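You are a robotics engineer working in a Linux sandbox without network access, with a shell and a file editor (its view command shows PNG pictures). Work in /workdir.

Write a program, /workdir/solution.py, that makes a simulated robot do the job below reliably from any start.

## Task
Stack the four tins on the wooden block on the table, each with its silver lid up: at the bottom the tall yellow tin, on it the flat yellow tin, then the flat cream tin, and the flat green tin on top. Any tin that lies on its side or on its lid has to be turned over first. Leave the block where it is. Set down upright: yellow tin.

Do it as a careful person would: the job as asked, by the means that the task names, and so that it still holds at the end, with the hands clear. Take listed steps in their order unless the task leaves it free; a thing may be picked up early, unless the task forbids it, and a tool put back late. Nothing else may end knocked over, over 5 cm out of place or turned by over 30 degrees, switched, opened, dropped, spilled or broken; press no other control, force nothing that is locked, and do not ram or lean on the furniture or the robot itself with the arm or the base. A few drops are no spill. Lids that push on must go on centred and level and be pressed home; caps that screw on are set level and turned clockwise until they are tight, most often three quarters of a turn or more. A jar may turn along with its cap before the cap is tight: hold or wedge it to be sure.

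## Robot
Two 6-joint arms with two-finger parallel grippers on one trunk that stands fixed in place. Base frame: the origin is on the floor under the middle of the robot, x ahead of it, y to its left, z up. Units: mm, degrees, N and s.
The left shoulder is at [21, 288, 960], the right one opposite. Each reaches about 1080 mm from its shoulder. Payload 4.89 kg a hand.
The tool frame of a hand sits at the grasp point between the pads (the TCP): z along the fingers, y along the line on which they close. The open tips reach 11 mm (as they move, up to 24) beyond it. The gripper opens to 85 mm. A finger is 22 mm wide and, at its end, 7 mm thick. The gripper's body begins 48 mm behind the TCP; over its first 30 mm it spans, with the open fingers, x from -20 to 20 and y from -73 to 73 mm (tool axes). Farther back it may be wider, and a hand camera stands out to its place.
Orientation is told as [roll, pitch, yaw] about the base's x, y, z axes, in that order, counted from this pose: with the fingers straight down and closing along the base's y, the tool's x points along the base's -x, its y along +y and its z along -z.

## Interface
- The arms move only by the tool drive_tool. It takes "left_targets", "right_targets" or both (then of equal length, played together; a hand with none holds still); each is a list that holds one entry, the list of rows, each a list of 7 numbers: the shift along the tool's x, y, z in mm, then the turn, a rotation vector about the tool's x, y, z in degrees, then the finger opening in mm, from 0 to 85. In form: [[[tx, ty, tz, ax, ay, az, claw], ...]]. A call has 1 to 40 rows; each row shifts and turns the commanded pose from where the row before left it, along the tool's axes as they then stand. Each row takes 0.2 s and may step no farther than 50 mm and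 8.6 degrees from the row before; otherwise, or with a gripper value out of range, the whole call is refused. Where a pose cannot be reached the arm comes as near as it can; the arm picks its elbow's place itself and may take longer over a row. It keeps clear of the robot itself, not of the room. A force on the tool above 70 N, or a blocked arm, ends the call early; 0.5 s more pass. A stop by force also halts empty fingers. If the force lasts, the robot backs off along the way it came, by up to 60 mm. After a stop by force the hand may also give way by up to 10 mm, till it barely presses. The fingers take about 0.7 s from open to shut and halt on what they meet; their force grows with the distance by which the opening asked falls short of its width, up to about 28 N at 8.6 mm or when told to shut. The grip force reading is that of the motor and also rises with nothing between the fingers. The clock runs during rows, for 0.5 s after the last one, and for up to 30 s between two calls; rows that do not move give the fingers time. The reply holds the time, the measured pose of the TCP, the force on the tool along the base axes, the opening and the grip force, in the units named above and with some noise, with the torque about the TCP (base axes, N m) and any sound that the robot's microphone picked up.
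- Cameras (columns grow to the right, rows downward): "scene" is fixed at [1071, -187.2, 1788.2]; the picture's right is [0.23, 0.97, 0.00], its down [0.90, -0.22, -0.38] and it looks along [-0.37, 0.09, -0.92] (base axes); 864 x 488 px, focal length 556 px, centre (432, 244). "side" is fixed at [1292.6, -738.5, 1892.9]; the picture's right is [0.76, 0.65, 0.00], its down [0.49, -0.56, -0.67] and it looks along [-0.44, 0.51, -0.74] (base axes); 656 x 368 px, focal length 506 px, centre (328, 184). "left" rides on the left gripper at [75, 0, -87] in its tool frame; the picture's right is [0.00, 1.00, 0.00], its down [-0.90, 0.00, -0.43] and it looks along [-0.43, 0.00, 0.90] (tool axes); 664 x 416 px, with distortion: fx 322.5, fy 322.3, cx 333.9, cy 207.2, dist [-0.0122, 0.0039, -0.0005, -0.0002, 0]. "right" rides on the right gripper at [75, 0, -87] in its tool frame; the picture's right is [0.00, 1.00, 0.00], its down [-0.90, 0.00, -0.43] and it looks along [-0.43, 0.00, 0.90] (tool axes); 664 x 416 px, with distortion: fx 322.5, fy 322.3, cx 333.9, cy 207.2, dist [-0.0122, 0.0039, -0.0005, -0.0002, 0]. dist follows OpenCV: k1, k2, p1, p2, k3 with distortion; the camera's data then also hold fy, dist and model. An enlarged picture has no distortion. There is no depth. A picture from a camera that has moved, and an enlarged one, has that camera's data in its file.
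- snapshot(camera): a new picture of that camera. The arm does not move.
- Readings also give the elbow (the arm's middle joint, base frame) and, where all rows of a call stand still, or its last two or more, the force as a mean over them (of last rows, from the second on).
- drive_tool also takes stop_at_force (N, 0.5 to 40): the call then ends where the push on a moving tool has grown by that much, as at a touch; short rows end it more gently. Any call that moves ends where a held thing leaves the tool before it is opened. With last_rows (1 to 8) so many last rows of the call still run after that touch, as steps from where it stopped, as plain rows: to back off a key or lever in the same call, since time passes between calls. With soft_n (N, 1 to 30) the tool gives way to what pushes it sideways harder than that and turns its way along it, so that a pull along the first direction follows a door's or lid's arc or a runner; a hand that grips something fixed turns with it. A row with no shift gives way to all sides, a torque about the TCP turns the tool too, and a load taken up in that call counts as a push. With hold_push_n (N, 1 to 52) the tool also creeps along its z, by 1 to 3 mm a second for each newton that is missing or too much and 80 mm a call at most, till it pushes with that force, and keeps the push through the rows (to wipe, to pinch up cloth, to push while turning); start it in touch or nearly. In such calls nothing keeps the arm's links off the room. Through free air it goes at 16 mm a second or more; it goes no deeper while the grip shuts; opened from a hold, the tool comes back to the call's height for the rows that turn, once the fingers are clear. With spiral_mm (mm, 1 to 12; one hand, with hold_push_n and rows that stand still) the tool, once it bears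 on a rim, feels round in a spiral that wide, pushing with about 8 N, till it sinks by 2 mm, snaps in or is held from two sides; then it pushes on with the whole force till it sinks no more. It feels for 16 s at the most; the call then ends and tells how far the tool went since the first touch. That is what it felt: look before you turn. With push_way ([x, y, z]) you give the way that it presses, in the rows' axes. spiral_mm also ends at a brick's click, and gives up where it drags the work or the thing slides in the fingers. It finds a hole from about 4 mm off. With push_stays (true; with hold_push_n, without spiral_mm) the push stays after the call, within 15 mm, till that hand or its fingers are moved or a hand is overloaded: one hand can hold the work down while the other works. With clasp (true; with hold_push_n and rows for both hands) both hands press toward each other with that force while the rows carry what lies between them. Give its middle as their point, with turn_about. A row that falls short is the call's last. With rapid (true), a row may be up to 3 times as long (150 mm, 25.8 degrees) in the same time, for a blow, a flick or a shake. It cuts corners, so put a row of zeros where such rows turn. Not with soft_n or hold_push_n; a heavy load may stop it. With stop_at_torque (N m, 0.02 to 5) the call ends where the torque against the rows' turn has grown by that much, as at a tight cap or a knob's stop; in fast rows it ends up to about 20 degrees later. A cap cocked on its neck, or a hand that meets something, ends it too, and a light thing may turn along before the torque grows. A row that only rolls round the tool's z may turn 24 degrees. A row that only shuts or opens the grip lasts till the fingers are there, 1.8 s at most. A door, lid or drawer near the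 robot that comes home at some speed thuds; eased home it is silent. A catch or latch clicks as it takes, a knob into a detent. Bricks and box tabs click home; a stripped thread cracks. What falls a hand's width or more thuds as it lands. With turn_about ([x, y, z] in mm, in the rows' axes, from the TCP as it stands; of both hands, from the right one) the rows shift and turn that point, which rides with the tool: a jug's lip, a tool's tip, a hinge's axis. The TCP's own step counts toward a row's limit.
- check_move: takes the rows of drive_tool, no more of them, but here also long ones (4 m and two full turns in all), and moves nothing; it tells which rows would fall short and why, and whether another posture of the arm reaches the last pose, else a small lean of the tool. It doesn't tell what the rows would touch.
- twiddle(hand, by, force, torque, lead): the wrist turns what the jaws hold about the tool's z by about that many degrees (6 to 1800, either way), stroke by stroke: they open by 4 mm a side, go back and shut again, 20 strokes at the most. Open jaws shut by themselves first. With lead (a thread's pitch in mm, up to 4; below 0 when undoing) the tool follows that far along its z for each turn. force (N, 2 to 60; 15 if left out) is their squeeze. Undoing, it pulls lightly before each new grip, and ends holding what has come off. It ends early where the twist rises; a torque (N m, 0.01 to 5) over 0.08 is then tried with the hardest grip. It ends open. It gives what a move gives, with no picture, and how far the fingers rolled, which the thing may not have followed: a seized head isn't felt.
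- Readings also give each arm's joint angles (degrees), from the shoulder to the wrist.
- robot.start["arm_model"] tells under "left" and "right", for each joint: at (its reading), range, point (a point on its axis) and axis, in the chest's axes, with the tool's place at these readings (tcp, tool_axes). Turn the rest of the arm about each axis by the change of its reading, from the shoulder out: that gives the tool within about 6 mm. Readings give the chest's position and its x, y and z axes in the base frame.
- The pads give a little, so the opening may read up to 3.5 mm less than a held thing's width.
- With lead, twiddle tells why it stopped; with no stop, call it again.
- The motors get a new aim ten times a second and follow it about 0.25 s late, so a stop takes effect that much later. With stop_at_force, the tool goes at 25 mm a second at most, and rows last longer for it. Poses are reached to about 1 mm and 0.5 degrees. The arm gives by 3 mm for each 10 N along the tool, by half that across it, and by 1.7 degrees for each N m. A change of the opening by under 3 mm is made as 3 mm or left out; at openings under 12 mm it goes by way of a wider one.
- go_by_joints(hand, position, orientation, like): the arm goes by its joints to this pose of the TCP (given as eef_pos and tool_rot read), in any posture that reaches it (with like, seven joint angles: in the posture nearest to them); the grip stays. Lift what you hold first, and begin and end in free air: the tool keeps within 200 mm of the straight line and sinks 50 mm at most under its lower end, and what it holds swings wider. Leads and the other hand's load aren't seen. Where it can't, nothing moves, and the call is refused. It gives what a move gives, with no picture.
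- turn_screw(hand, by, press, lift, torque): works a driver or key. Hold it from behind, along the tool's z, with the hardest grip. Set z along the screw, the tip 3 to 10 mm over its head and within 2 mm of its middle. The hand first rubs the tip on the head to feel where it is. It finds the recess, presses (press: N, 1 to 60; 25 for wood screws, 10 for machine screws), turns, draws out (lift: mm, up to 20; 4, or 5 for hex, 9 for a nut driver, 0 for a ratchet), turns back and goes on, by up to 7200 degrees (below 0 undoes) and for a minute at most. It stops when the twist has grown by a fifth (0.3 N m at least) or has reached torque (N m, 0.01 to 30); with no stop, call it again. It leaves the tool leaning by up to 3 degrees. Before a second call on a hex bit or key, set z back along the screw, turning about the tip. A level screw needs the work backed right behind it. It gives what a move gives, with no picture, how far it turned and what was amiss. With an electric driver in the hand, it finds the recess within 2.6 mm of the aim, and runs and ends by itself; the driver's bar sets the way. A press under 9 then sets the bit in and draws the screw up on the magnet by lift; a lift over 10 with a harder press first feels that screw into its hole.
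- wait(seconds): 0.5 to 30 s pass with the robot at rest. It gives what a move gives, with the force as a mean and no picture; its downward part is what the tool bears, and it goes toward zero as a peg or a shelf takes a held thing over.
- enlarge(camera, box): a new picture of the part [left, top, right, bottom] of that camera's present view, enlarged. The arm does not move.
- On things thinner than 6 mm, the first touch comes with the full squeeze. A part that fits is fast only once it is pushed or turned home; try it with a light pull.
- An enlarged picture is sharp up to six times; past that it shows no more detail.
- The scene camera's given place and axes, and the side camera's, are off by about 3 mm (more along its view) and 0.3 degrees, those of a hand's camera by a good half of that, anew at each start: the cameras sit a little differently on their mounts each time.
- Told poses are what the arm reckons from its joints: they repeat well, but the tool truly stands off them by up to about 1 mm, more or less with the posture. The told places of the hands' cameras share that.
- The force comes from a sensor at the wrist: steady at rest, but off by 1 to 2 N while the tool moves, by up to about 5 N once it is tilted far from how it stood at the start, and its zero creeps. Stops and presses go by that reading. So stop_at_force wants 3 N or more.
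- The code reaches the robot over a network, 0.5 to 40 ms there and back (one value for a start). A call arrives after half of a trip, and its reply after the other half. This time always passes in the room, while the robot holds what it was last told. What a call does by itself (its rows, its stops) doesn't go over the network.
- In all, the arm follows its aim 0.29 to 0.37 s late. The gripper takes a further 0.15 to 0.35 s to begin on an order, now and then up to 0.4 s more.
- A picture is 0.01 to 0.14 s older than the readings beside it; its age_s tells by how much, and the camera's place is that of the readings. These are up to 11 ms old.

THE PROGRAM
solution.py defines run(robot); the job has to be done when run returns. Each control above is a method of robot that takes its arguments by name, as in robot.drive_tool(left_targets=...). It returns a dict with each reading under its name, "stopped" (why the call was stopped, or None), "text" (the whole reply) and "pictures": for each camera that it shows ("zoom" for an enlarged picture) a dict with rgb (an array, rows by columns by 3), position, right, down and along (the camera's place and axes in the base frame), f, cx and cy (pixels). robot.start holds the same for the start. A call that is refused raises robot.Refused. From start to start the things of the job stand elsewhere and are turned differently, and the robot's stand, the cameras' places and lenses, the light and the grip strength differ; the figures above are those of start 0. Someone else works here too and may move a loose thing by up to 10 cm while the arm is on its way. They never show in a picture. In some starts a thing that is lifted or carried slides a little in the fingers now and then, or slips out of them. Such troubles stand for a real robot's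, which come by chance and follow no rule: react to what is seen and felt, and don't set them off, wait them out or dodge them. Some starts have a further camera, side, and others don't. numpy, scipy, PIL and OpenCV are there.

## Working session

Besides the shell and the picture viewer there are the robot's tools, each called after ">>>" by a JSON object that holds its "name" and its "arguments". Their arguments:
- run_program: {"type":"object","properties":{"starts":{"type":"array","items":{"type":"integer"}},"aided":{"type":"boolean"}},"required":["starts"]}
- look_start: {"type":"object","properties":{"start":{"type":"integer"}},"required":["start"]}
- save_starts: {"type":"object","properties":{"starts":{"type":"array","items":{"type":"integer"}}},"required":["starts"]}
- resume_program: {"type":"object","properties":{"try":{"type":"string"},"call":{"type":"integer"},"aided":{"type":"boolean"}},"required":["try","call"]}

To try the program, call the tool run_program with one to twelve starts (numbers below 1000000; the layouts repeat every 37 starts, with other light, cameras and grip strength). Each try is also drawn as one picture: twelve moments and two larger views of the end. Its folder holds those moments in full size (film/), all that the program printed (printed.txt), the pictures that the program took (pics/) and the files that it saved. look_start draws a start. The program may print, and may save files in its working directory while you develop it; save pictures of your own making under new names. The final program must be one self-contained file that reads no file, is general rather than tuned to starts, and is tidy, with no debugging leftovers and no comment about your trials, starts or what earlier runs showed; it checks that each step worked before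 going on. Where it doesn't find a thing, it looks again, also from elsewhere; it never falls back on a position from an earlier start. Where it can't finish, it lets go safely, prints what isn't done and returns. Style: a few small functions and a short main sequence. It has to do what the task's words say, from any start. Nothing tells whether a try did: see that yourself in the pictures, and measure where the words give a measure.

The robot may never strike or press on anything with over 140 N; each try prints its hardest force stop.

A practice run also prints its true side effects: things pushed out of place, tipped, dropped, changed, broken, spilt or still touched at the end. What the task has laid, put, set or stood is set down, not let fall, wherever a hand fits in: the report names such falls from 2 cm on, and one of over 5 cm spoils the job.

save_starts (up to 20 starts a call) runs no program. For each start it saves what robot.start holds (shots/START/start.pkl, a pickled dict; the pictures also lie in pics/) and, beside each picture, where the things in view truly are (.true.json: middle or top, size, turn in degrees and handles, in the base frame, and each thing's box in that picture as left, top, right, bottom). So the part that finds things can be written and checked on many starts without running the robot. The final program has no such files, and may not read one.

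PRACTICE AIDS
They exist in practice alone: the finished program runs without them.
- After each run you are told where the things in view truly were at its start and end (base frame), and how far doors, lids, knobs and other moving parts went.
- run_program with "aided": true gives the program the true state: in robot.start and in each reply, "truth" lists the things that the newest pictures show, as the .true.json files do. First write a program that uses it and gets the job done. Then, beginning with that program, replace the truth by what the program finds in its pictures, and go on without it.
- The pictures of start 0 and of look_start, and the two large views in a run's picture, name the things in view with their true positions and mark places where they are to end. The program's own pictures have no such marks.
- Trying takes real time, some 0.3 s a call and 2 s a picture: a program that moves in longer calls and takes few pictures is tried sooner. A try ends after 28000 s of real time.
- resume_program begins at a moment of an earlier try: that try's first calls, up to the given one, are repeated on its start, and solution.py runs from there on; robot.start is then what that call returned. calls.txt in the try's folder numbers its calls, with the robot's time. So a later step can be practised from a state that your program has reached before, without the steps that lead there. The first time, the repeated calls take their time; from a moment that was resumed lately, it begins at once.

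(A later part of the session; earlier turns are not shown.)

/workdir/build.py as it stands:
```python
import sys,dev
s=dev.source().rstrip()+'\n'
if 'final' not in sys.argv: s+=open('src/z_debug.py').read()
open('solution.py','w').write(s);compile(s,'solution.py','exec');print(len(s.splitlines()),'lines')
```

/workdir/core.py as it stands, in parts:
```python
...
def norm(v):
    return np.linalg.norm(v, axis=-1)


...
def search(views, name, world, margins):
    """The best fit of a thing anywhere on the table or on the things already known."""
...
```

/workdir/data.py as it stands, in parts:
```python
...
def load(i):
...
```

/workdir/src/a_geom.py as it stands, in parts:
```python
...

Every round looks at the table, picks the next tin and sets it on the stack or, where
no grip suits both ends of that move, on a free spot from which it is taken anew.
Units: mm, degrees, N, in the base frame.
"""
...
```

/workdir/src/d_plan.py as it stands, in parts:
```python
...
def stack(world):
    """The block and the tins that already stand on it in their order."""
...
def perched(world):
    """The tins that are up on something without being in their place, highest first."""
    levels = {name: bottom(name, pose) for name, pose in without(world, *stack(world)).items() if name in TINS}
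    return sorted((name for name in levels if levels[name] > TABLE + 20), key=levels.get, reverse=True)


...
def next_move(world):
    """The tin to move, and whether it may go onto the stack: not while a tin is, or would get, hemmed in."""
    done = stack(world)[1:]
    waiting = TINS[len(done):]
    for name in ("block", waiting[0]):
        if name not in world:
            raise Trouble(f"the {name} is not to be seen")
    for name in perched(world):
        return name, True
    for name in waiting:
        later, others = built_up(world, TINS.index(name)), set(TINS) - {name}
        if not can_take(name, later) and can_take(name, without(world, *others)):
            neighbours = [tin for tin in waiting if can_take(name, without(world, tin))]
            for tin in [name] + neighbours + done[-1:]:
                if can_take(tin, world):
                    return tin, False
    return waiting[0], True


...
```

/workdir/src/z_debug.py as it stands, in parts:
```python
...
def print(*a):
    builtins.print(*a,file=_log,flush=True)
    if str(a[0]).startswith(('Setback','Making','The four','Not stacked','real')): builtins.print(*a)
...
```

```bash
cd /workdir && python3 - <<'E'
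import glob,re
for f in sorted(glob.glob('runs/01[157]*/debug.txt')):
    L=[l for l in open(f).read().splitlines() if not re.match(r'\s+c\d',l)]
    for i,l in enumerate(L):
        if 'look_closely block' in l:
            prev=next(p for p in L[i::-1] if p.startswith('      block'));held=next(p for p in L[i::-1] if 'has_slid' in p)
            g=lambda s,k:re.search(k+r' ?err(\[.*?\])',s)[1] if re.search(k+r' ?err(\[.*?\])',s) else None
            print(f[5:-10],'before',g(prev,'block'),'| close',l.split('blo:')[1][:9],g(l,''),'| resurvey',g(L[i+2],'block') if 'None' in l else '','| held',g(held,'tyel'),re.search(r'e=\S+',held)[0])
E
```

```text
011_start1 before [-0.3 -2.4 -0. ] | close 0.58/419  [-0.   0.4 -0. ] | resurvey  | held [ 0.2  0.3 -2.7] e=-30.0
011_start4 before [1.9 1.7 0. ] | close 0.59/411  [-4.5  2.7  0. ] | resurvey  | held [-3.7  2.8  2.8] e=-30.0
011_start6 before [-0.9  0.7  0. ] | close 0.61/573  [-0. -2.  0.] | resurvey  | held [-0.  -1.6  0.7] e=-14.6
011_start7 before [-1.4 -2.7 -0. ] | close 0.48/195  [ 2.  -3.3 -0. ] | resurvey  | held [ 0.5 -2.7 -0.7] e=-45.0
011_start8 before [-3.4  2.2  0. ] | close 0.67/526  [ 0.  -0.7  0. ] | resurvey  | held [-1.1 -0.3  2.7] e=-15.0
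011_start9 before [0.7 0.4 0. ] | close 0.58/433  [-2.7 -0.8  0. ] | resurvey  | held [-2.6 -0.3  3. ] e=-30.0
015_start11 before [-0.4  2.2 -0. ] | close 0.62/683  [-0.3  0.1 -0. ] | resurvey  | held [-1.8  0.2 -1.6] e=-15.0
015_start15 before [-2.9  0.6  0. ] | close 0.64/408  [-0.3 -0.3  0. ] | resurvey  | held [ 0.4 -0.1 -2.7] e=-30.0
015_start16 before [ 0.5 -4.2  0. ] | close 0.54/462  [ 2.8 -1.5  0. ] | resurvey  | held [-0.7  2.2  0. ] e=-30.0
015_start17 before [-0.6  1.8  0. ] | close 0.37/129  [-1.3  3.5  0. ] | resurvey  | held [1.5 2.1 0.6] e=-45.0
015_start18 before [-5.2 -3.8  0. ] | close 0.57/213  [-4.4  0.1  0. ] | resurvey  | held [-4.4  1.  -0.5] e=-45.0
015_start19 before [-0.1 -3.9  0. ] | close 0.58/373  [-1.5  0.1  0. ] | resurvey  | held [-1.6  0.3 -0.8] e=-30.1
017_start112 before [-3.2 -1.4 -0. ] | close 0.56/442  [ 0.1  0.6 -0. ] | resurvey  | held [-0.6  2.  -0.3] e=-30.0
017_start118 before [ 0.8  0.2 -0. ] | close 0.50/107  [-1.6 -1.3 -0. ] | resurvey  | held [ 0.  -2.5 -0.6] e=-45.0
017_start126 before [-5.  -1.8  0. ] | close 0.67/434  [-0.1  1.4  0. ] | resurvey  | held [0.1 1.2 1.3] e=-30.0
017_start129 before [3.8 0.6 0. ] | close 0.53/217  [3.6 1.1 0. ] | resurvey  | held [ 1.8 -1.1  1.5] e=-45.0
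017_start74 before [0.2 2.5 0. ] | close 0.19/61 N None | resurvey [-3.5  2.1 -0. ] | held [ 2.  -3.3  0.5] e=-60.0
017_start76 before [ 0.5 -4.7 -0. ] | close 0.61/447  [ 1.2 -2.8 -0. ] | resurvey  | held [-1.6 -0.8  2.1] e=-30.0
017_start77 before [-3.7 -0.4  0. ] | close 0.54/388  [-1.2 -1.6  0. ] | resurvey  | held [-1.1 -2.   1. ] e=-30.0
017_start79 before [-0.7  1.6 -0. ] | close 0.62/443  [ 3.8  0.2 -0. ] | resurvey  | held [ 4.4  0.4 -2.1] e=-28.2
017_start84 before [-0.2 -1.  -0. ] | close 0.69/385  [-0.6  2.5 -0. ] | resurvey  | held [-1.2  3.5  1.5] e=-30.0
017_start86 before [ 1.4 -1.1  0. ] | close 0.59/535  [-2.3  2.1  0. ] | resurvey  | held [-3.3  1.4  0.7] e=-15.0
017_start87 before [ 4.2 -0.2 -0. ] | close 0.61/636  [-1.3  0.5 -0. ] | resurvey  | held [-1.6  0.6  2. ] e=-15.0
017_start88 before [-0.5 -0.9 -0. ] | close 0.59/444  [ 3.1 -2.1 -0. ] | resurvey  | held [ 3.5 -1.2 -1.1] e=-30.0
```

```bash
cd /workdir && python3 - <<'E'
p='src/a_geom.py';s=open(p).read()
old=s[s.index('Every round looks'):s.index('Units: mm')]
s=s.replace(old,'''Every round looks at the table, takes the next tin and sets it on the stack. A tin that
is not lid up, or that no grip can bring there, first goes to a free spot on the table.
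''');open(p,'w').write(s)
p='src/d_plan.py';s=open(p).read()
old='''    for name in perched(world):
        return name, True
'''
assert old in s
s=s.replace(old,'''    if misplaced := perched(world):
        return misplaced[0], True
''');open(p,'w').write(s)
E
python3 build.py final && head -8 solution.py && sed -n '/^def path_to/,/^    return links/p' solution.py && tail -26 solution.py && grep -n "#" solution.py | grep -v -- "-----" | cut -c1-150; cp solution.py final_v1.py; md5sum solution.py
```

```text
979 lines
"""Stack four tins on the wooden block, each with its lid up.

Every round looks at the table, takes the next tin and sets it on the stack. A tin that
is not lid up, or that no grip can bring there, first goes to a free spot on the table.
Units: mm, degrees, N, in the base frame.
"""
from collections import namedtuple
from contextlib import suppress
def path_to(hand, start, end, world, gap, load=()):
    """Tool poses along a short, clear curve: high if empty, else low and away from the table's edge."""
    margin, level, width = (HOVER, TABLE, 80) if len(load) else (60, TABLE + 400, np.inf)
    ends = np.array([joints_for(hand, start), joints_for(hand, end)])
    rooms = clearance(arm_balls(hand, ends, gap, load), world)

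    def curve(bends, count):
        t = np.linspace(0, 1, count)[:, None]
        at = start.at + t * t * (3 - 2 * t) * (end.at - start.at)
        at = at + 3 * t * (1 - t) * ((1 - t) * bends[..., None, :3] + t * bends[..., None, 3:])
        axes = links(hand, ends[0] + t * t * (3 - 2 * t) * (ends[1] - ends[0]))[0].axes
        return at, joints_for(hand, Pose(at, axes))

    def cost(bends):
        at, joints = curve(bends.T, 32)
        wanted = np.minimum(rooms[0] + norm(at - start.at) / 4, rooms[1] + norm(at - end.at) / 4)
        lack = np.minimum(wanted, margin) - clearance(arm_balls(hand, joints, gap, load), world)
        astray = np.abs(at[..., 2] - level) * np.hypot(1, (at[..., 0] - MIDDLE) / width)
        return (norm(np.diff(at, axis=1)).sum(1) + 2 * astray.mean(1)
                + 30 * np.maximum(lack.max(1), 0) + 50 * np.maximum(-slack(joints).min(1), 0))

    bounds = [(-300, 300), (-300, 300), (-200, 400)] * 2
    bends = differential_evolution(cost, bounds, x0=np.zeros(6), popsize=8, maxiter=14, tol=0, seed=0,
                                   polish=False, vectorized=True, updating="deferred").x
    joints = curve(bends, 300)[1]
    room = clearance(arm_balls(hand, joints, gap, load), world).min()
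    if room < min(rooms.min() - 3, 8) or slack(joints).min() < min(slack(ends).min(), 0) - 4:
        raise Trouble("there is no clear way for the arm")
    return links(hand, joints)[0]
    rig.note(rig.robot.wait(seconds=2))


def run(robot):
    rig, failures = Rig(robot), 0
    for _ in range(40):
        try:
            if failures:
                recover(rig)
            look_around(rig)
            if stack(rig.world)[1:] == TINS:
                print("The four tins are stacked on the block.")
                return
            name, onto_stack = next_move(rig.world)
            pick_up(rig, name, onto_stack)
            put_down(rig, onto_stack)
            failures = 0
        except (Trouble, robot.Refused) as trouble:
            print(f"Setback: {trouble}.")
            failures += 1
            if failures == 10:
                break
    with suppress(Trouble, robot.Refused):
        recover(rig)
        park(rig)
    print("Not stacked:", ", ".join(name for name in TINS if name not in stack(rig.world)))
20:Pose = namedtuple("Pose", "at axes")  # a thing's middle; its z axis points to the lid
30:TINS = ["tall yellow tin", "flat yellow tin", "flat cream tin", "flat green tin"]  # bottom to top
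145:CAMERA = np.array([75.0, 0.0, -87.0])  # in the tool's frame
146:HOVER = 42  # a carried tin keeps this far from everything, which leaves it room to slide
147:MIDDLE = 830  # the x halfway between the table's near edge and the end of the arms' reach
148:LOWEST = np.array([-100, -70, 13, -40, 30, -170])  # the joints' ranges that plans keep to
240:# Brightness, warmth (red over blue) and tint (green over both) as logarithms:
241:# their mean, their mean where the picture burns out, and their spread.
250:# How much each of those colours speaks for or against a kind of surface.
260:FOUND = 0.3  # share of the possible evidence from which a thing counts as seen
523:STANDOFF = 90  # from this far the hand looks at a tin and goes in
689:Held = namedtuple("Held", "hand name pose")  # the tin's pose in the tool's frame
690:LOOKOUTS = [(480, 400, 1200, 45, 30), (700, 330, 1230, 75, 15), (560, 200, 1160, 0, 25)]  # x, y, z, yaw, tilt
699:        self.tried = {name: [] for name in TINS}  # the grips used so far, so that a new try differs
3b20914afb17fecb4a0abb83792a6b58  solution.py
```

>>> {"name": "run_program", "arguments": {"starts": [20,21,22,23,24,25,26,27,28,29,30,31], "aided": false}}

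```text
start 20: the program ran to its end; ended at 397 s after 196 calls; force stops 0; side effects: none; picture: runs/018_start20/film.png
truly, at the start (base frame, mm): flints tin middle [958.0, 222.0, 810.0], turned 132.0 degrees; spoon rest block middle [943.0, -148.0, 780.0], turned 157.0 degrees; thyme tin middle [801.0, -224.0, 785.0], turned -124.0 degrees; sage tin middle [906.0, 183.0, 793.0], turned 132.0 degrees; mint tin middle [1002.0, 272.0, 793.0], turned 131.0 degrees
truly, at the end (base frame, mm): flints tin middle [943.0, -148.0, 850.0], turned 71.0 degrees; spoon rest block middle [943.0, -148.0, 780.0], turned 157.0 degrees; thyme tin middle [945.0, -149.0, 925.0], turned -106.0 degrees; sage tin middle [945.0, -148.0, 975.0], turned -142.0 degrees; mint tin middle [945.0, -148.0, 1025.0], turned 108.0 degrees
truly, parts that move: table leaf turns from 0 (shut) to 88 (open) degrees: -0 at the start, -0 to -0 on the way, -0 at the end
Setback: the flat cream tin has slipped out of the fingers.
Setback: the flat green tin has slipped out of the fingers.
The four tins are stacked on the block.

start 21: the simulator could not run this start; take another

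start 22: the program ran to its end; ended at 476 s after 236 calls; force stops 0; side effects: none; picture: runs/018_start22/film.png
truly, at the start (base frame, mm): flints tin middle [950.0, 192.0, 810.0], turned 134.0 degrees; spoon rest block middle [804.0, -97.0, 780.0], turned -106.0 degrees; thyme tin middle [1004.0, -324.0, 785.0], turned -52.0 degrees; sage tin middle [887.0, 164.0, 793.0], turned 135.0 degrees; mint tin middle [990.0, 244.0, 793.0], turned 134.0 degrees
truly, at the end (base frame, mm): flints tin middle [802.0, -96.0, 850.0], turned 98.0 degrees; spoon rest block middle [804.0, -97.0, 780.0], turned -106.0 degrees; thyme tin middle [804.0, -96.0, 925.0], turned -33.0 degrees; sage tin middle [804.0, -96.0, 975.0], turned -89.0 degrees; mint tin middle [805.0, -96.0, 1025.0], turned 11.0 degrees
truly, parts that move: table leaf turns from 0 (shut) to 88 (open) degrees: -0 at the start, -0 to -0 on the way, -0 at the end
Setback: the flat green tin has slipped out of the fingers.
Setback: the flat green tin has slipped out of the fingers.
The four tins are stacked on the block.

start 23: the program ran to its end; ended at 415 s after 210 calls; force stops 0; side effects: none; picture: runs/018_start23/film.png
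truly, at the start (base frame, mm): flints tin middle [814.0, 278.0, 810.0], turned -88.0 degrees; spoon rest block middle [984.0, -47.0, 780.0], turned 55.0 degrees; thyme tin middle [777.0, -257.0, 785.0], turned 167.0 degrees; sage tin middle [879.0, 275.0, 792.0], turned -87.0 degrees; mint tin middle [750.0, 270.0, 793.0], turned -88.0 degrees
truly, at the end (base frame, mm): flints tin middle [985.0, -45.0, 850.0], turned -103.0 degrees; spoon rest block middle [984.0, -47.0, 780.0], turned 55.0 degrees; thyme tin middle [985.0, -46.0, 925.0], turned -163.0 degrees; sage tin middle [985.0, -46.0, 975.0], turned -113.0 degrees; mint tin middle [983.0, -46.0, 1025.0], turned 111.0 degrees
truly, parts that move: table leaf turns from 0 (shut) to 88 (open) degrees: -0 at the start, -0 to -0 on the way, -0 at the end
The four tins are stacked on the block.

start 24: the program ran to its end; ended at 600 s after 307 calls; force stops 0; side effects: none; picture: runs/018_start24/film.png
truly, at the start (base frame, mm): flints tin middle [880.0, 236.0, 810.0], turned 96.0 degrees; spoon rest block middle [783.0, -102.0, 780.0], turned 106.0 degrees; thyme tin middle [734.0, -238.0, 785.0], turned -111.0 degrees; sage tin middle [736.0, 254.0, 793.0], turned 147.0 degrees; mint tin middle [687.0, 196.0, 785.0], turned -16.0 degrees
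truly, at the end (base frame, mm): flints tin middle [784.0, -100.0, 850.0], turned 65.0 degrees; spoon rest block middle [783.0, -102.0, 780.0], turned 106.0 degrees; thyme tin middle [784.0, -101.0, 925.0], turned -115.0 degrees; sage tin middle [784.0, -101.0, 975.0], turned -157.0 degrees; mint tin middle [783.0, -98.0, 1025.0], turned -66.0 degrees
truly, parts that move: table leaf turns from 0 (shut) to 88 (open) degrees: -0 at the start, -0 to -0 on the way, -0 at the end
Setback: the flat yellow tin has slipped out of the fingers.
Setback: the flat green tin has slipped out of the fingers.
The four tins are stacked on the block.

start 25: the program ran to its end; ended at 382 s after 189 calls; force stops 0; side effects: none; picture: runs/018_start25/film.png
truly, at the start (base frame, mm): flints tin middle [792.0, 233.0, 810.0], turned 70.0 degrees; spoon rest block middle [903.0, -35.0, 780.0], turned 107.0 degrees; thyme tin middle [944.0, -246.0, 785.0], turned -131.0 degrees; sage tin middle [733.0, 260.0, 792.0], turned 71.0 degrees; mint tin middle [856.0, 220.0, 793.0], turned 69.0 degrees
truly, at the end (base frame, mm): flints tin middle [907.0, -39.0, 850.0], turned 40.0 degrees; spoon rest block middle [903.0, -35.0, 780.0], turned 107.0 degrees; thyme tin middle [907.0, -39.0, 925.0], turned -116.0 degrees; sage tin middle [909.0, -38.0, 975.0], turned -50.0 degrees; mint tin middle [910.0, -38.0, 1025.0], turned 67.0 degrees
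truly, parts that move: table leaf turns from 0 (shut) to 88 (open) degrees: -0 at the start, -0 to -0 on the way, -0 at the end
Setback: the flat yellow tin is no longer where it was.
The four tins are stacked on the block.

start 26: the program ran to its end; ended at 500 s after 242 calls; force stops 0; side effects: none; picture: runs/018_start26/film.png
truly, at the start (base frame, mm): flints tin middle [925.0, 122.0, 810.0], turned -163.0 degrees; spoon rest block middle [775.0, -202.0, 780.0], turned -95.0 degrees; thyme tin middle [671.0, -366.0, 785.0], turned -159.0 degrees; sage tin middle [960.0, 65.0, 793.0], turned -163.0 degrees; mint tin middle [923.0, 189.0, 793.0], turned -162.0 degrees
truly, at the end (base frame, mm): flints tin middle [775.0, -202.0, 850.0], turned -146.0 degrees; spoon rest block middle [775.0, -202.0, 780.0], turned -95.0 degrees; thyme tin middle [776.0, -201.0, 925.0], turned -129.0 degrees; sage tin middle [776.0, -200.0, 975.0], turned 176.0 degrees; mint tin middle [775.0, -200.0, 1025.0], turned 114.0 degrees
truly, parts that move: table leaf turns from 0 (shut) to 88 (open) degrees: -0 at the start, -0 to -0 on the way, -0 at the end
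Setback: the flat cream tin has slipped out of the fingers.
Setback: the flat green tin has slipped out of the fingers.
Setback: the flat green tin has slipped out of the fingers.
The four tins are stacked on the block.

start 27: the program ran to its end; ended at 375 s after 189 calls; force stops 0; side effects: none; picture: runs/018_start27/film.png
truly, at the start (base frame, mm): flints tin middle [716.0, 130.0, 810.0], turned -41.0 degrees; spoon rest block middle [744.0, -145.0, 780.0], turned -23.0 degrees; thyme tin middle [937.0, -401.0, 785.0], turned 10.0 degrees; sage tin middle [762.0, 175.0, 793.0], turned -40.0 degrees; mint tin middle [695.0, 63.0, 793.0], turned -41.0 degrees
truly, at the end (base frame, mm): flints tin middle [744.0, -145.0, 850.0], turned -70.0 degrees; spoon rest block middle [744.0, -145.0, 780.0], turned -23.0 degrees; thyme tin middle [745.0, -146.0, 925.0], turned 41.0 degrees; sage tin middle [745.0, -146.0, 975.0], turned -112.0 degrees; mint tin middle [744.0, -146.0, 1025.0], turned 99.0 degrees
truly, parts that move: table leaf turns from 0 (shut) to 88 (open) degrees: -0 at the start, -0 to -0 on the way, -0 at the end
Setback: the flat green tin is no longer where it was.
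Setback: the flat green tin has slipped out of the fingers.
The four tins are stacked on the block.

start 28: the program ran to its end; ended at 355 s after 170 calls; force stops 0; side effects: none; picture: runs/018_start28/film.png
truly, at the start (base frame, mm): flints tin middle [835.0, 239.0, 810.0], turned -15.0 degrees; spoon rest block middle [771.0, -72.0, 780.0], turned -178.0 degrees; thyme tin middle [863.0, -181.0, 785.0], turned 93.0 degrees; sage tin middle [857.0, 300.0, 792.0], turned -14.0 degrees; mint tin middle [804.0, 182.0, 793.0], turned -16.0 degrees
truly, at the end (base frame, mm): flints tin middle [770.0, -73.0, 850.0], turned -49.0 degrees; spoon rest block middle [771.0, -72.0, 780.0], turned -178.0 degrees; thyme tin middle [771.0, -73.0, 925.0], turned 108.0 degrees; sage tin middle [772.0, -74.0, 975.0], turned -111.0 degrees; mint tin middle [773.0, -75.0, 1025.0], turned 72.0 degrees
truly, parts that move: table leaf turns from 0 (shut) to 88 (open) degrees: -0 at the start, -0 to -0 on the way, -0 at the end
Setback: the flat green tin is no longer where it was.
The four tins are stacked on the block.

start 29: the simulator could not run this start; take another

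start 30: the program ran to its end; ended at 323 s after 158 calls; force stops 0; side effects: none; picture: runs/018_start30/film.png
truly, at the start (base frame, mm): flints tin middle [791.0, 160.0, 810.0], turned -155.0 degrees; spoon rest block middle [891.0, -68.0, 780.0], turned -161.0 degrees; thyme tin middle [923.0, -328.0, 785.0], turned -22.0 degrees; sage tin middle [816.0, 102.0, 793.0], turned -154.0 degrees; mint tin middle [758.0, 215.0, 793.0], turned -155.0 degrees
truly, at the end (base frame, mm): flints tin middle [893.0, -70.0, 850.0], turned -139.0 degrees; spoon rest block middle [891.0, -68.0, 780.0], turned -161.0 degrees; thyme tin middle [894.0, -70.0, 925.0], turned -7.0 degrees; sage tin middle [895.0, -71.0, 975.0], turned -65.0 degrees; mint tin middle [897.0, -72.0, 1025.0], turned -69.0 degrees
truly, parts that move: table leaf turns from 0 (shut) to 88 (open) degrees: -0 at the start, -0 to -0 on the way, -0 at the end
The four tins are stacked on the block.

start 31: the program ran to its end; ended at 298 s after 143 calls; force stops 0; side effects: none; picture: runs/018_start31/film.png
truly, at the start (base frame, mm): flints tin middle [939.0, 92.0, 810.0], turned -3.0 degrees; spoon rest block middle [853.0, -115.0, 780.0], turned 1.0 degrees; thyme tin middle [740.0, -373.0, 785.0], turned -108.0 degrees; sage tin middle [948.0, 156.0, 792.0], turned -2.0 degrees; mint tin middle [922.0, 29.0, 793.0], turned -4.0 degrees
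truly, at the end (base frame, mm): flints tin middle [854.0, -113.0, 850.0], turned 12.0 degrees; spoon rest block middle [853.0, -115.0, 780.0], turned 1.0 degrees; thyme tin middle [856.0, -113.0, 925.0], turned -48.0 degrees; sage tin middle [857.0, -114.0, 975.0], turned -111.0 degrees; mint tin middle [857.0, -114.0, 1025.0], turned 96.0 degrees
truly, parts that move: table leaf turns from 0 (shut) to 88 (open) degrees: -0 at the start, -0 to -0 on the way, -0 at the end
The four tins are stacked on the block.
```

```bash
cd /workdir && ls runs/018_start24/pics | tail -8 && cat > ends.py <<'E'
import sys,glob,json,cv2,numpy as np
run=sys.argv[1];tiles=[]
for a in sys.argv[2:]:
    s,x,y=map(int,a.split(','));best=None
    for cam in('left','right'):
        f=sorted(glob.glob(f'runs/{run}_start{s}/pics/*_{cam}.png'))[-1];c=json.load(open(f[:-4]+'.json'));c=c.get('camera',c) if isinstance(c.get('camera'),dict) else c
        def pr(p):
            d=np.array(p,float)-c['position'];z=d@c['along'];return np.array([c['cx']+c['f']*(d@c['right'])/z,c['cy']+c['f']*(d@c['down'])/z]),z
        lo,z=pr([x,y,760]);hi,_=pr([x,y,1050]);mid=(lo+hi)/2;up=(hi-lo)/np.linalg.norm(hi-lo);k=330/np.linalg.norm(hi-lo)
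        R=k*np.array([[-up[1],up[0]],-up]);M=np.c_[R,[95,220]-R@mid]
        im=cv2.warpAffine(cv2.imread(f),M,(190,430),flags=cv2.INTER_CUBIC)
        if best is None or z<best[0]: best=(z,im)
    cv2.putText(best[1],str(s),(4,20),0,.7,(0,0,255),2);tiles.append(best[1])
while len(tiles)%5: tiles.append(0*tiles[0])
cv2.imwrite('v/ends.png',np.vstack([np.hstack(tiles[i:i+5]) for i in range(0,len(tiles),5)]))
E
python3 ends.py 018 20,944,-148 22,804,-96 23,985,-46 24,784,-100 25,908,-38 26,775,-201 27,744,-146 28,771,-73 30,894,-70 31,856,-113
```

```text
342_scene.json
342_scene.png
343_right.json
343_right.png
344_left.json
344_left.png
345_side.json
345_side.png
```

View /workdir/v/ends.png

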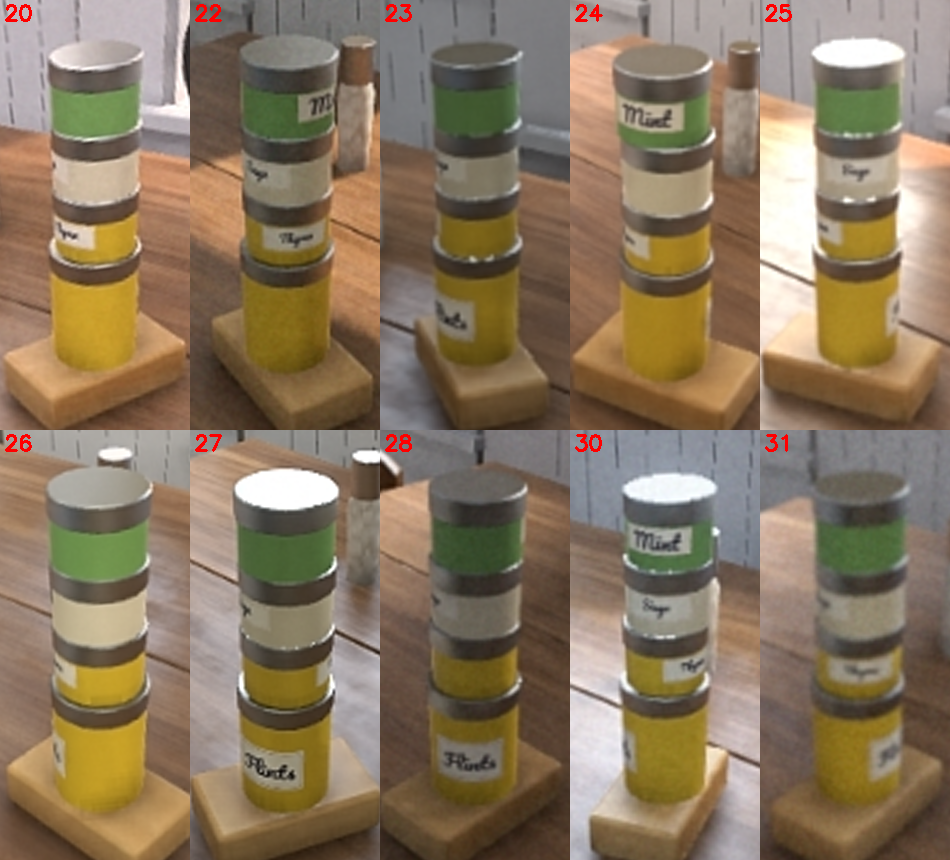

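>>> {"name": "run_program", "arguments": {"starts": [32,33,34,35,36,58,66], "aided": false}}

```text
start 32: the program ran to its end; ended at 632 s after 322 calls; force stops 0; side effects: none; picture: runs/019_start32/film.png
truly, at the start (base frame, mm): flints tin middle [746.0, 199.0, 810.0], turned 107.0 degrees; spoon rest block middle [786.0, -60.0, 780.0], turned 80.0 degrees; thyme tin middle [779.0, -365.0, 785.0], turned 28.0 degrees; sage tin middle [685.0, 176.0, 793.0], turned 107.0 degrees; mint tin middle [809.0, 213.0, 792.0], turned 108.0 degrees
truly, at the end (base frame, mm): flints tin middle [786.0, -60.0, 850.0], turned 95.0 degrees; spoon rest block middle [786.0, -60.0, 780.0], turned 80.0 degrees; thyme tin middle [787.0, -60.0, 925.0], turned 43.0 degrees; sage tin middle [788.0, -59.0, 975.0], turned -144.0 degrees; mint tin middle [788.0, -59.0, 1025.0], turned -54.0 degrees
truly, parts that move: table leaf turns from 0 (shut) to 88 (open) degrees: -0 at the start, -0 to -0 on the way, -0 at the end
Setback: the flat green tin has slipped out of the fingers.
Setback: the flat green tin has slipped out of the fingers.
Setback: the flat green tin has slipped out of the fingers.
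The four tins are stacked on the block.

start 33: the simulator could not run this start; take another

start 34: the program ran to its end; ended at 367 s after 183 calls; force stops 0; side effects: none; picture: runs/019_start34/film.png
truly, at the start (base frame, mm): flints tin middle [886.0, 170.0, 810.0], turned -2.0 degrees; spoon rest block middle [834.0, -118.0, 780.0], turned 90.0 degrees; thyme tin middle [1003.0, -358.0, 785.0], turned 144.0 degrees; sage tin middle [874.0, 235.0, 793.0], turned -1.0 degrees; mint tin middle [889.0, 106.0, 793.0], turned -3.0 degrees
truly, at the end (base frame, mm): flints tin middle [834.0, -119.0, 850.0], turned 13.0 degrees; spoon rest block middle [834.0, -118.0, 780.0], turned 90.0 degrees; thyme tin middle [835.0, -119.0, 925.0], turned 143.0 degrees; sage tin middle [836.0, -119.0, 975.0], turned -158.0 degrees; mint tin middle [836.0, -119.0, 1025.0], turned 51.0 degrees
truly, parts that move: table leaf turns from 0 (shut) to 88 (open) degrees: -0 at the start, -0 to -0 on the way, -0 at the end
The four tins are stacked on the block.

start 35: the program ran to its end; ended at 402 s after 198 calls; force stops 0; side effects: none; picture: runs/019_start35/film.png
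truly, at the start (base frame, mm): flints tin middle [771.0, 207.0, 810.0], turned -59.0 degrees; spoon rest block middle [739.0, -166.0, 780.0], turned -156.0 degrees; thyme tin middle [781.0, -317.0, 785.0], turned -78.0 degrees; sage tin middle [821.0, 250.0, 793.0], turned -60.0 degrees; mint tin middle [707.0, 187.0, 793.0], turned -59.0 degrees
truly, at the end (base frame, mm): flints tin middle [739.0, -167.0, 850.0], turned -105.0 degrees; spoon rest block middle [739.0, -166.0, 780.0], turned -157.0 degrees; thyme tin middle [739.0, -167.0, 925.0], turned -63.0 degrees; sage tin middle [738.0, -167.0, 975.0], turned -147.0 degrees; mint tin middle [738.0, -168.0, 1025.0], turned 83.0 degrees
truly, parts that move: table leaf turns from 0 (shut) to 88 (open) degrees: -0 at the start, -0 to -0 on the way, -0 at the end
Setback: the fingers missed the flat green tin.
The four tins are stacked on the block.

start 36: the program ran to its end; ended at 602 s after 301 calls; force stops 0; side effects: none; picture: runs/019_start36/film.png
truly, at the start (base frame, mm): flints tin middle [977.0, 237.0, 810.0], turned 149.0 degrees; spoon rest block middle [801.0, -48.0, 780.0], turned -111.0 degrees; thyme tin middle [725.0, -315.0, 785.0], turned -49.0 degrees; sage tin middle [932.0, 188.0, 793.0], turned 149.0 degrees; mint tin middle [1004.0, 299.0, 793.0], turned 148.0 degrees
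truly, at the end (base frame, mm): flints tin middle [800.0, -49.0, 850.0], turned 88.0 degrees; spoon rest block middle [801.0, -48.0, 780.0], turned -111.0 degrees; thyme tin middle [803.0, -49.0, 925.0], turned -82.0 degrees; sage tin middle [803.0, -48.0, 975.0], turned 149.0 degrees; mint tin middle [803.0, -48.0, 1025.0], turned 102.0 degrees
truly, parts that move: table leaf turns from 0 (shut) to 88 (open) degrees: -0 at the start, -0 to -0 on the way, -0 at the end
Setback: the flat yellow tin has slipped out of the fingers.
Setback: the flat yellow tin has slipped out of the fingers.
Setback: the flat yellow tin has slipped out of the fingers.
The four tins are stacked on the block.

start 58: the simulator could not run this start; take another

start 66: the simulator could not run this start; take another
```

```bash
cd /workdir && python3 ends.py 019 32,787,-60 34,835,-119 35,739,-167 36,802,-48 && md5sum solution.py final_v1.py runs/019_start32/solution.py runs/018_start20/solution.py && cat runs/018_start*/printed.txt runs/019_start*/printed.txt | sed 's/the \(flat\|tall\) [a-z]* tin/TIN/' | sort | uniq -c; grep -l slipped runs/01[89]_start*/printed.txt | wc -l
```

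```text
3b20914afb17fecb4a0abb83792a6b58  solution.py
3b20914afb17fecb4a0abb83792a6b58  final_v1.py
3b20914afb17fecb4a0abb83792a6b58  runs/019_start32/solution.py
3b20914afb17fecb4a0abb83792a6b58  runs/018_start20/solution.py
     16 Setback: TIN has slipped out of the fingers.
      3 Setback: TIN is no longer where it was.
      1 Setback: the fingers missed TIN.
     14 The four tins are stacked on the block.
7
```

View /workdir/v/ends.png

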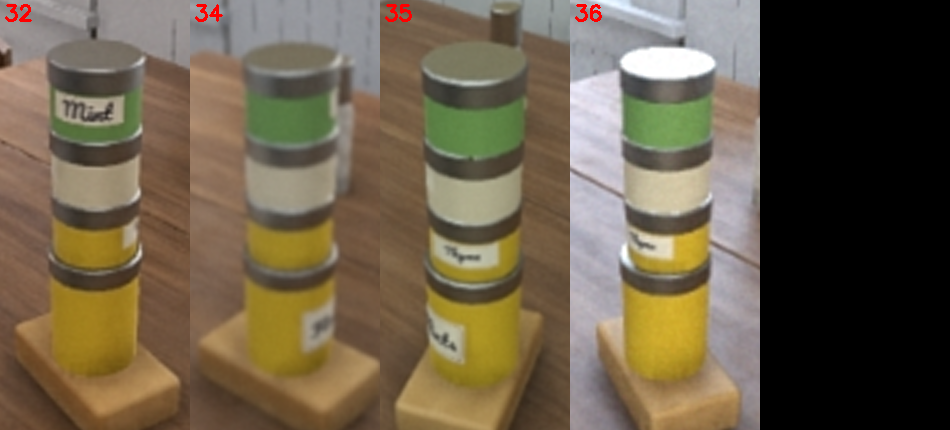

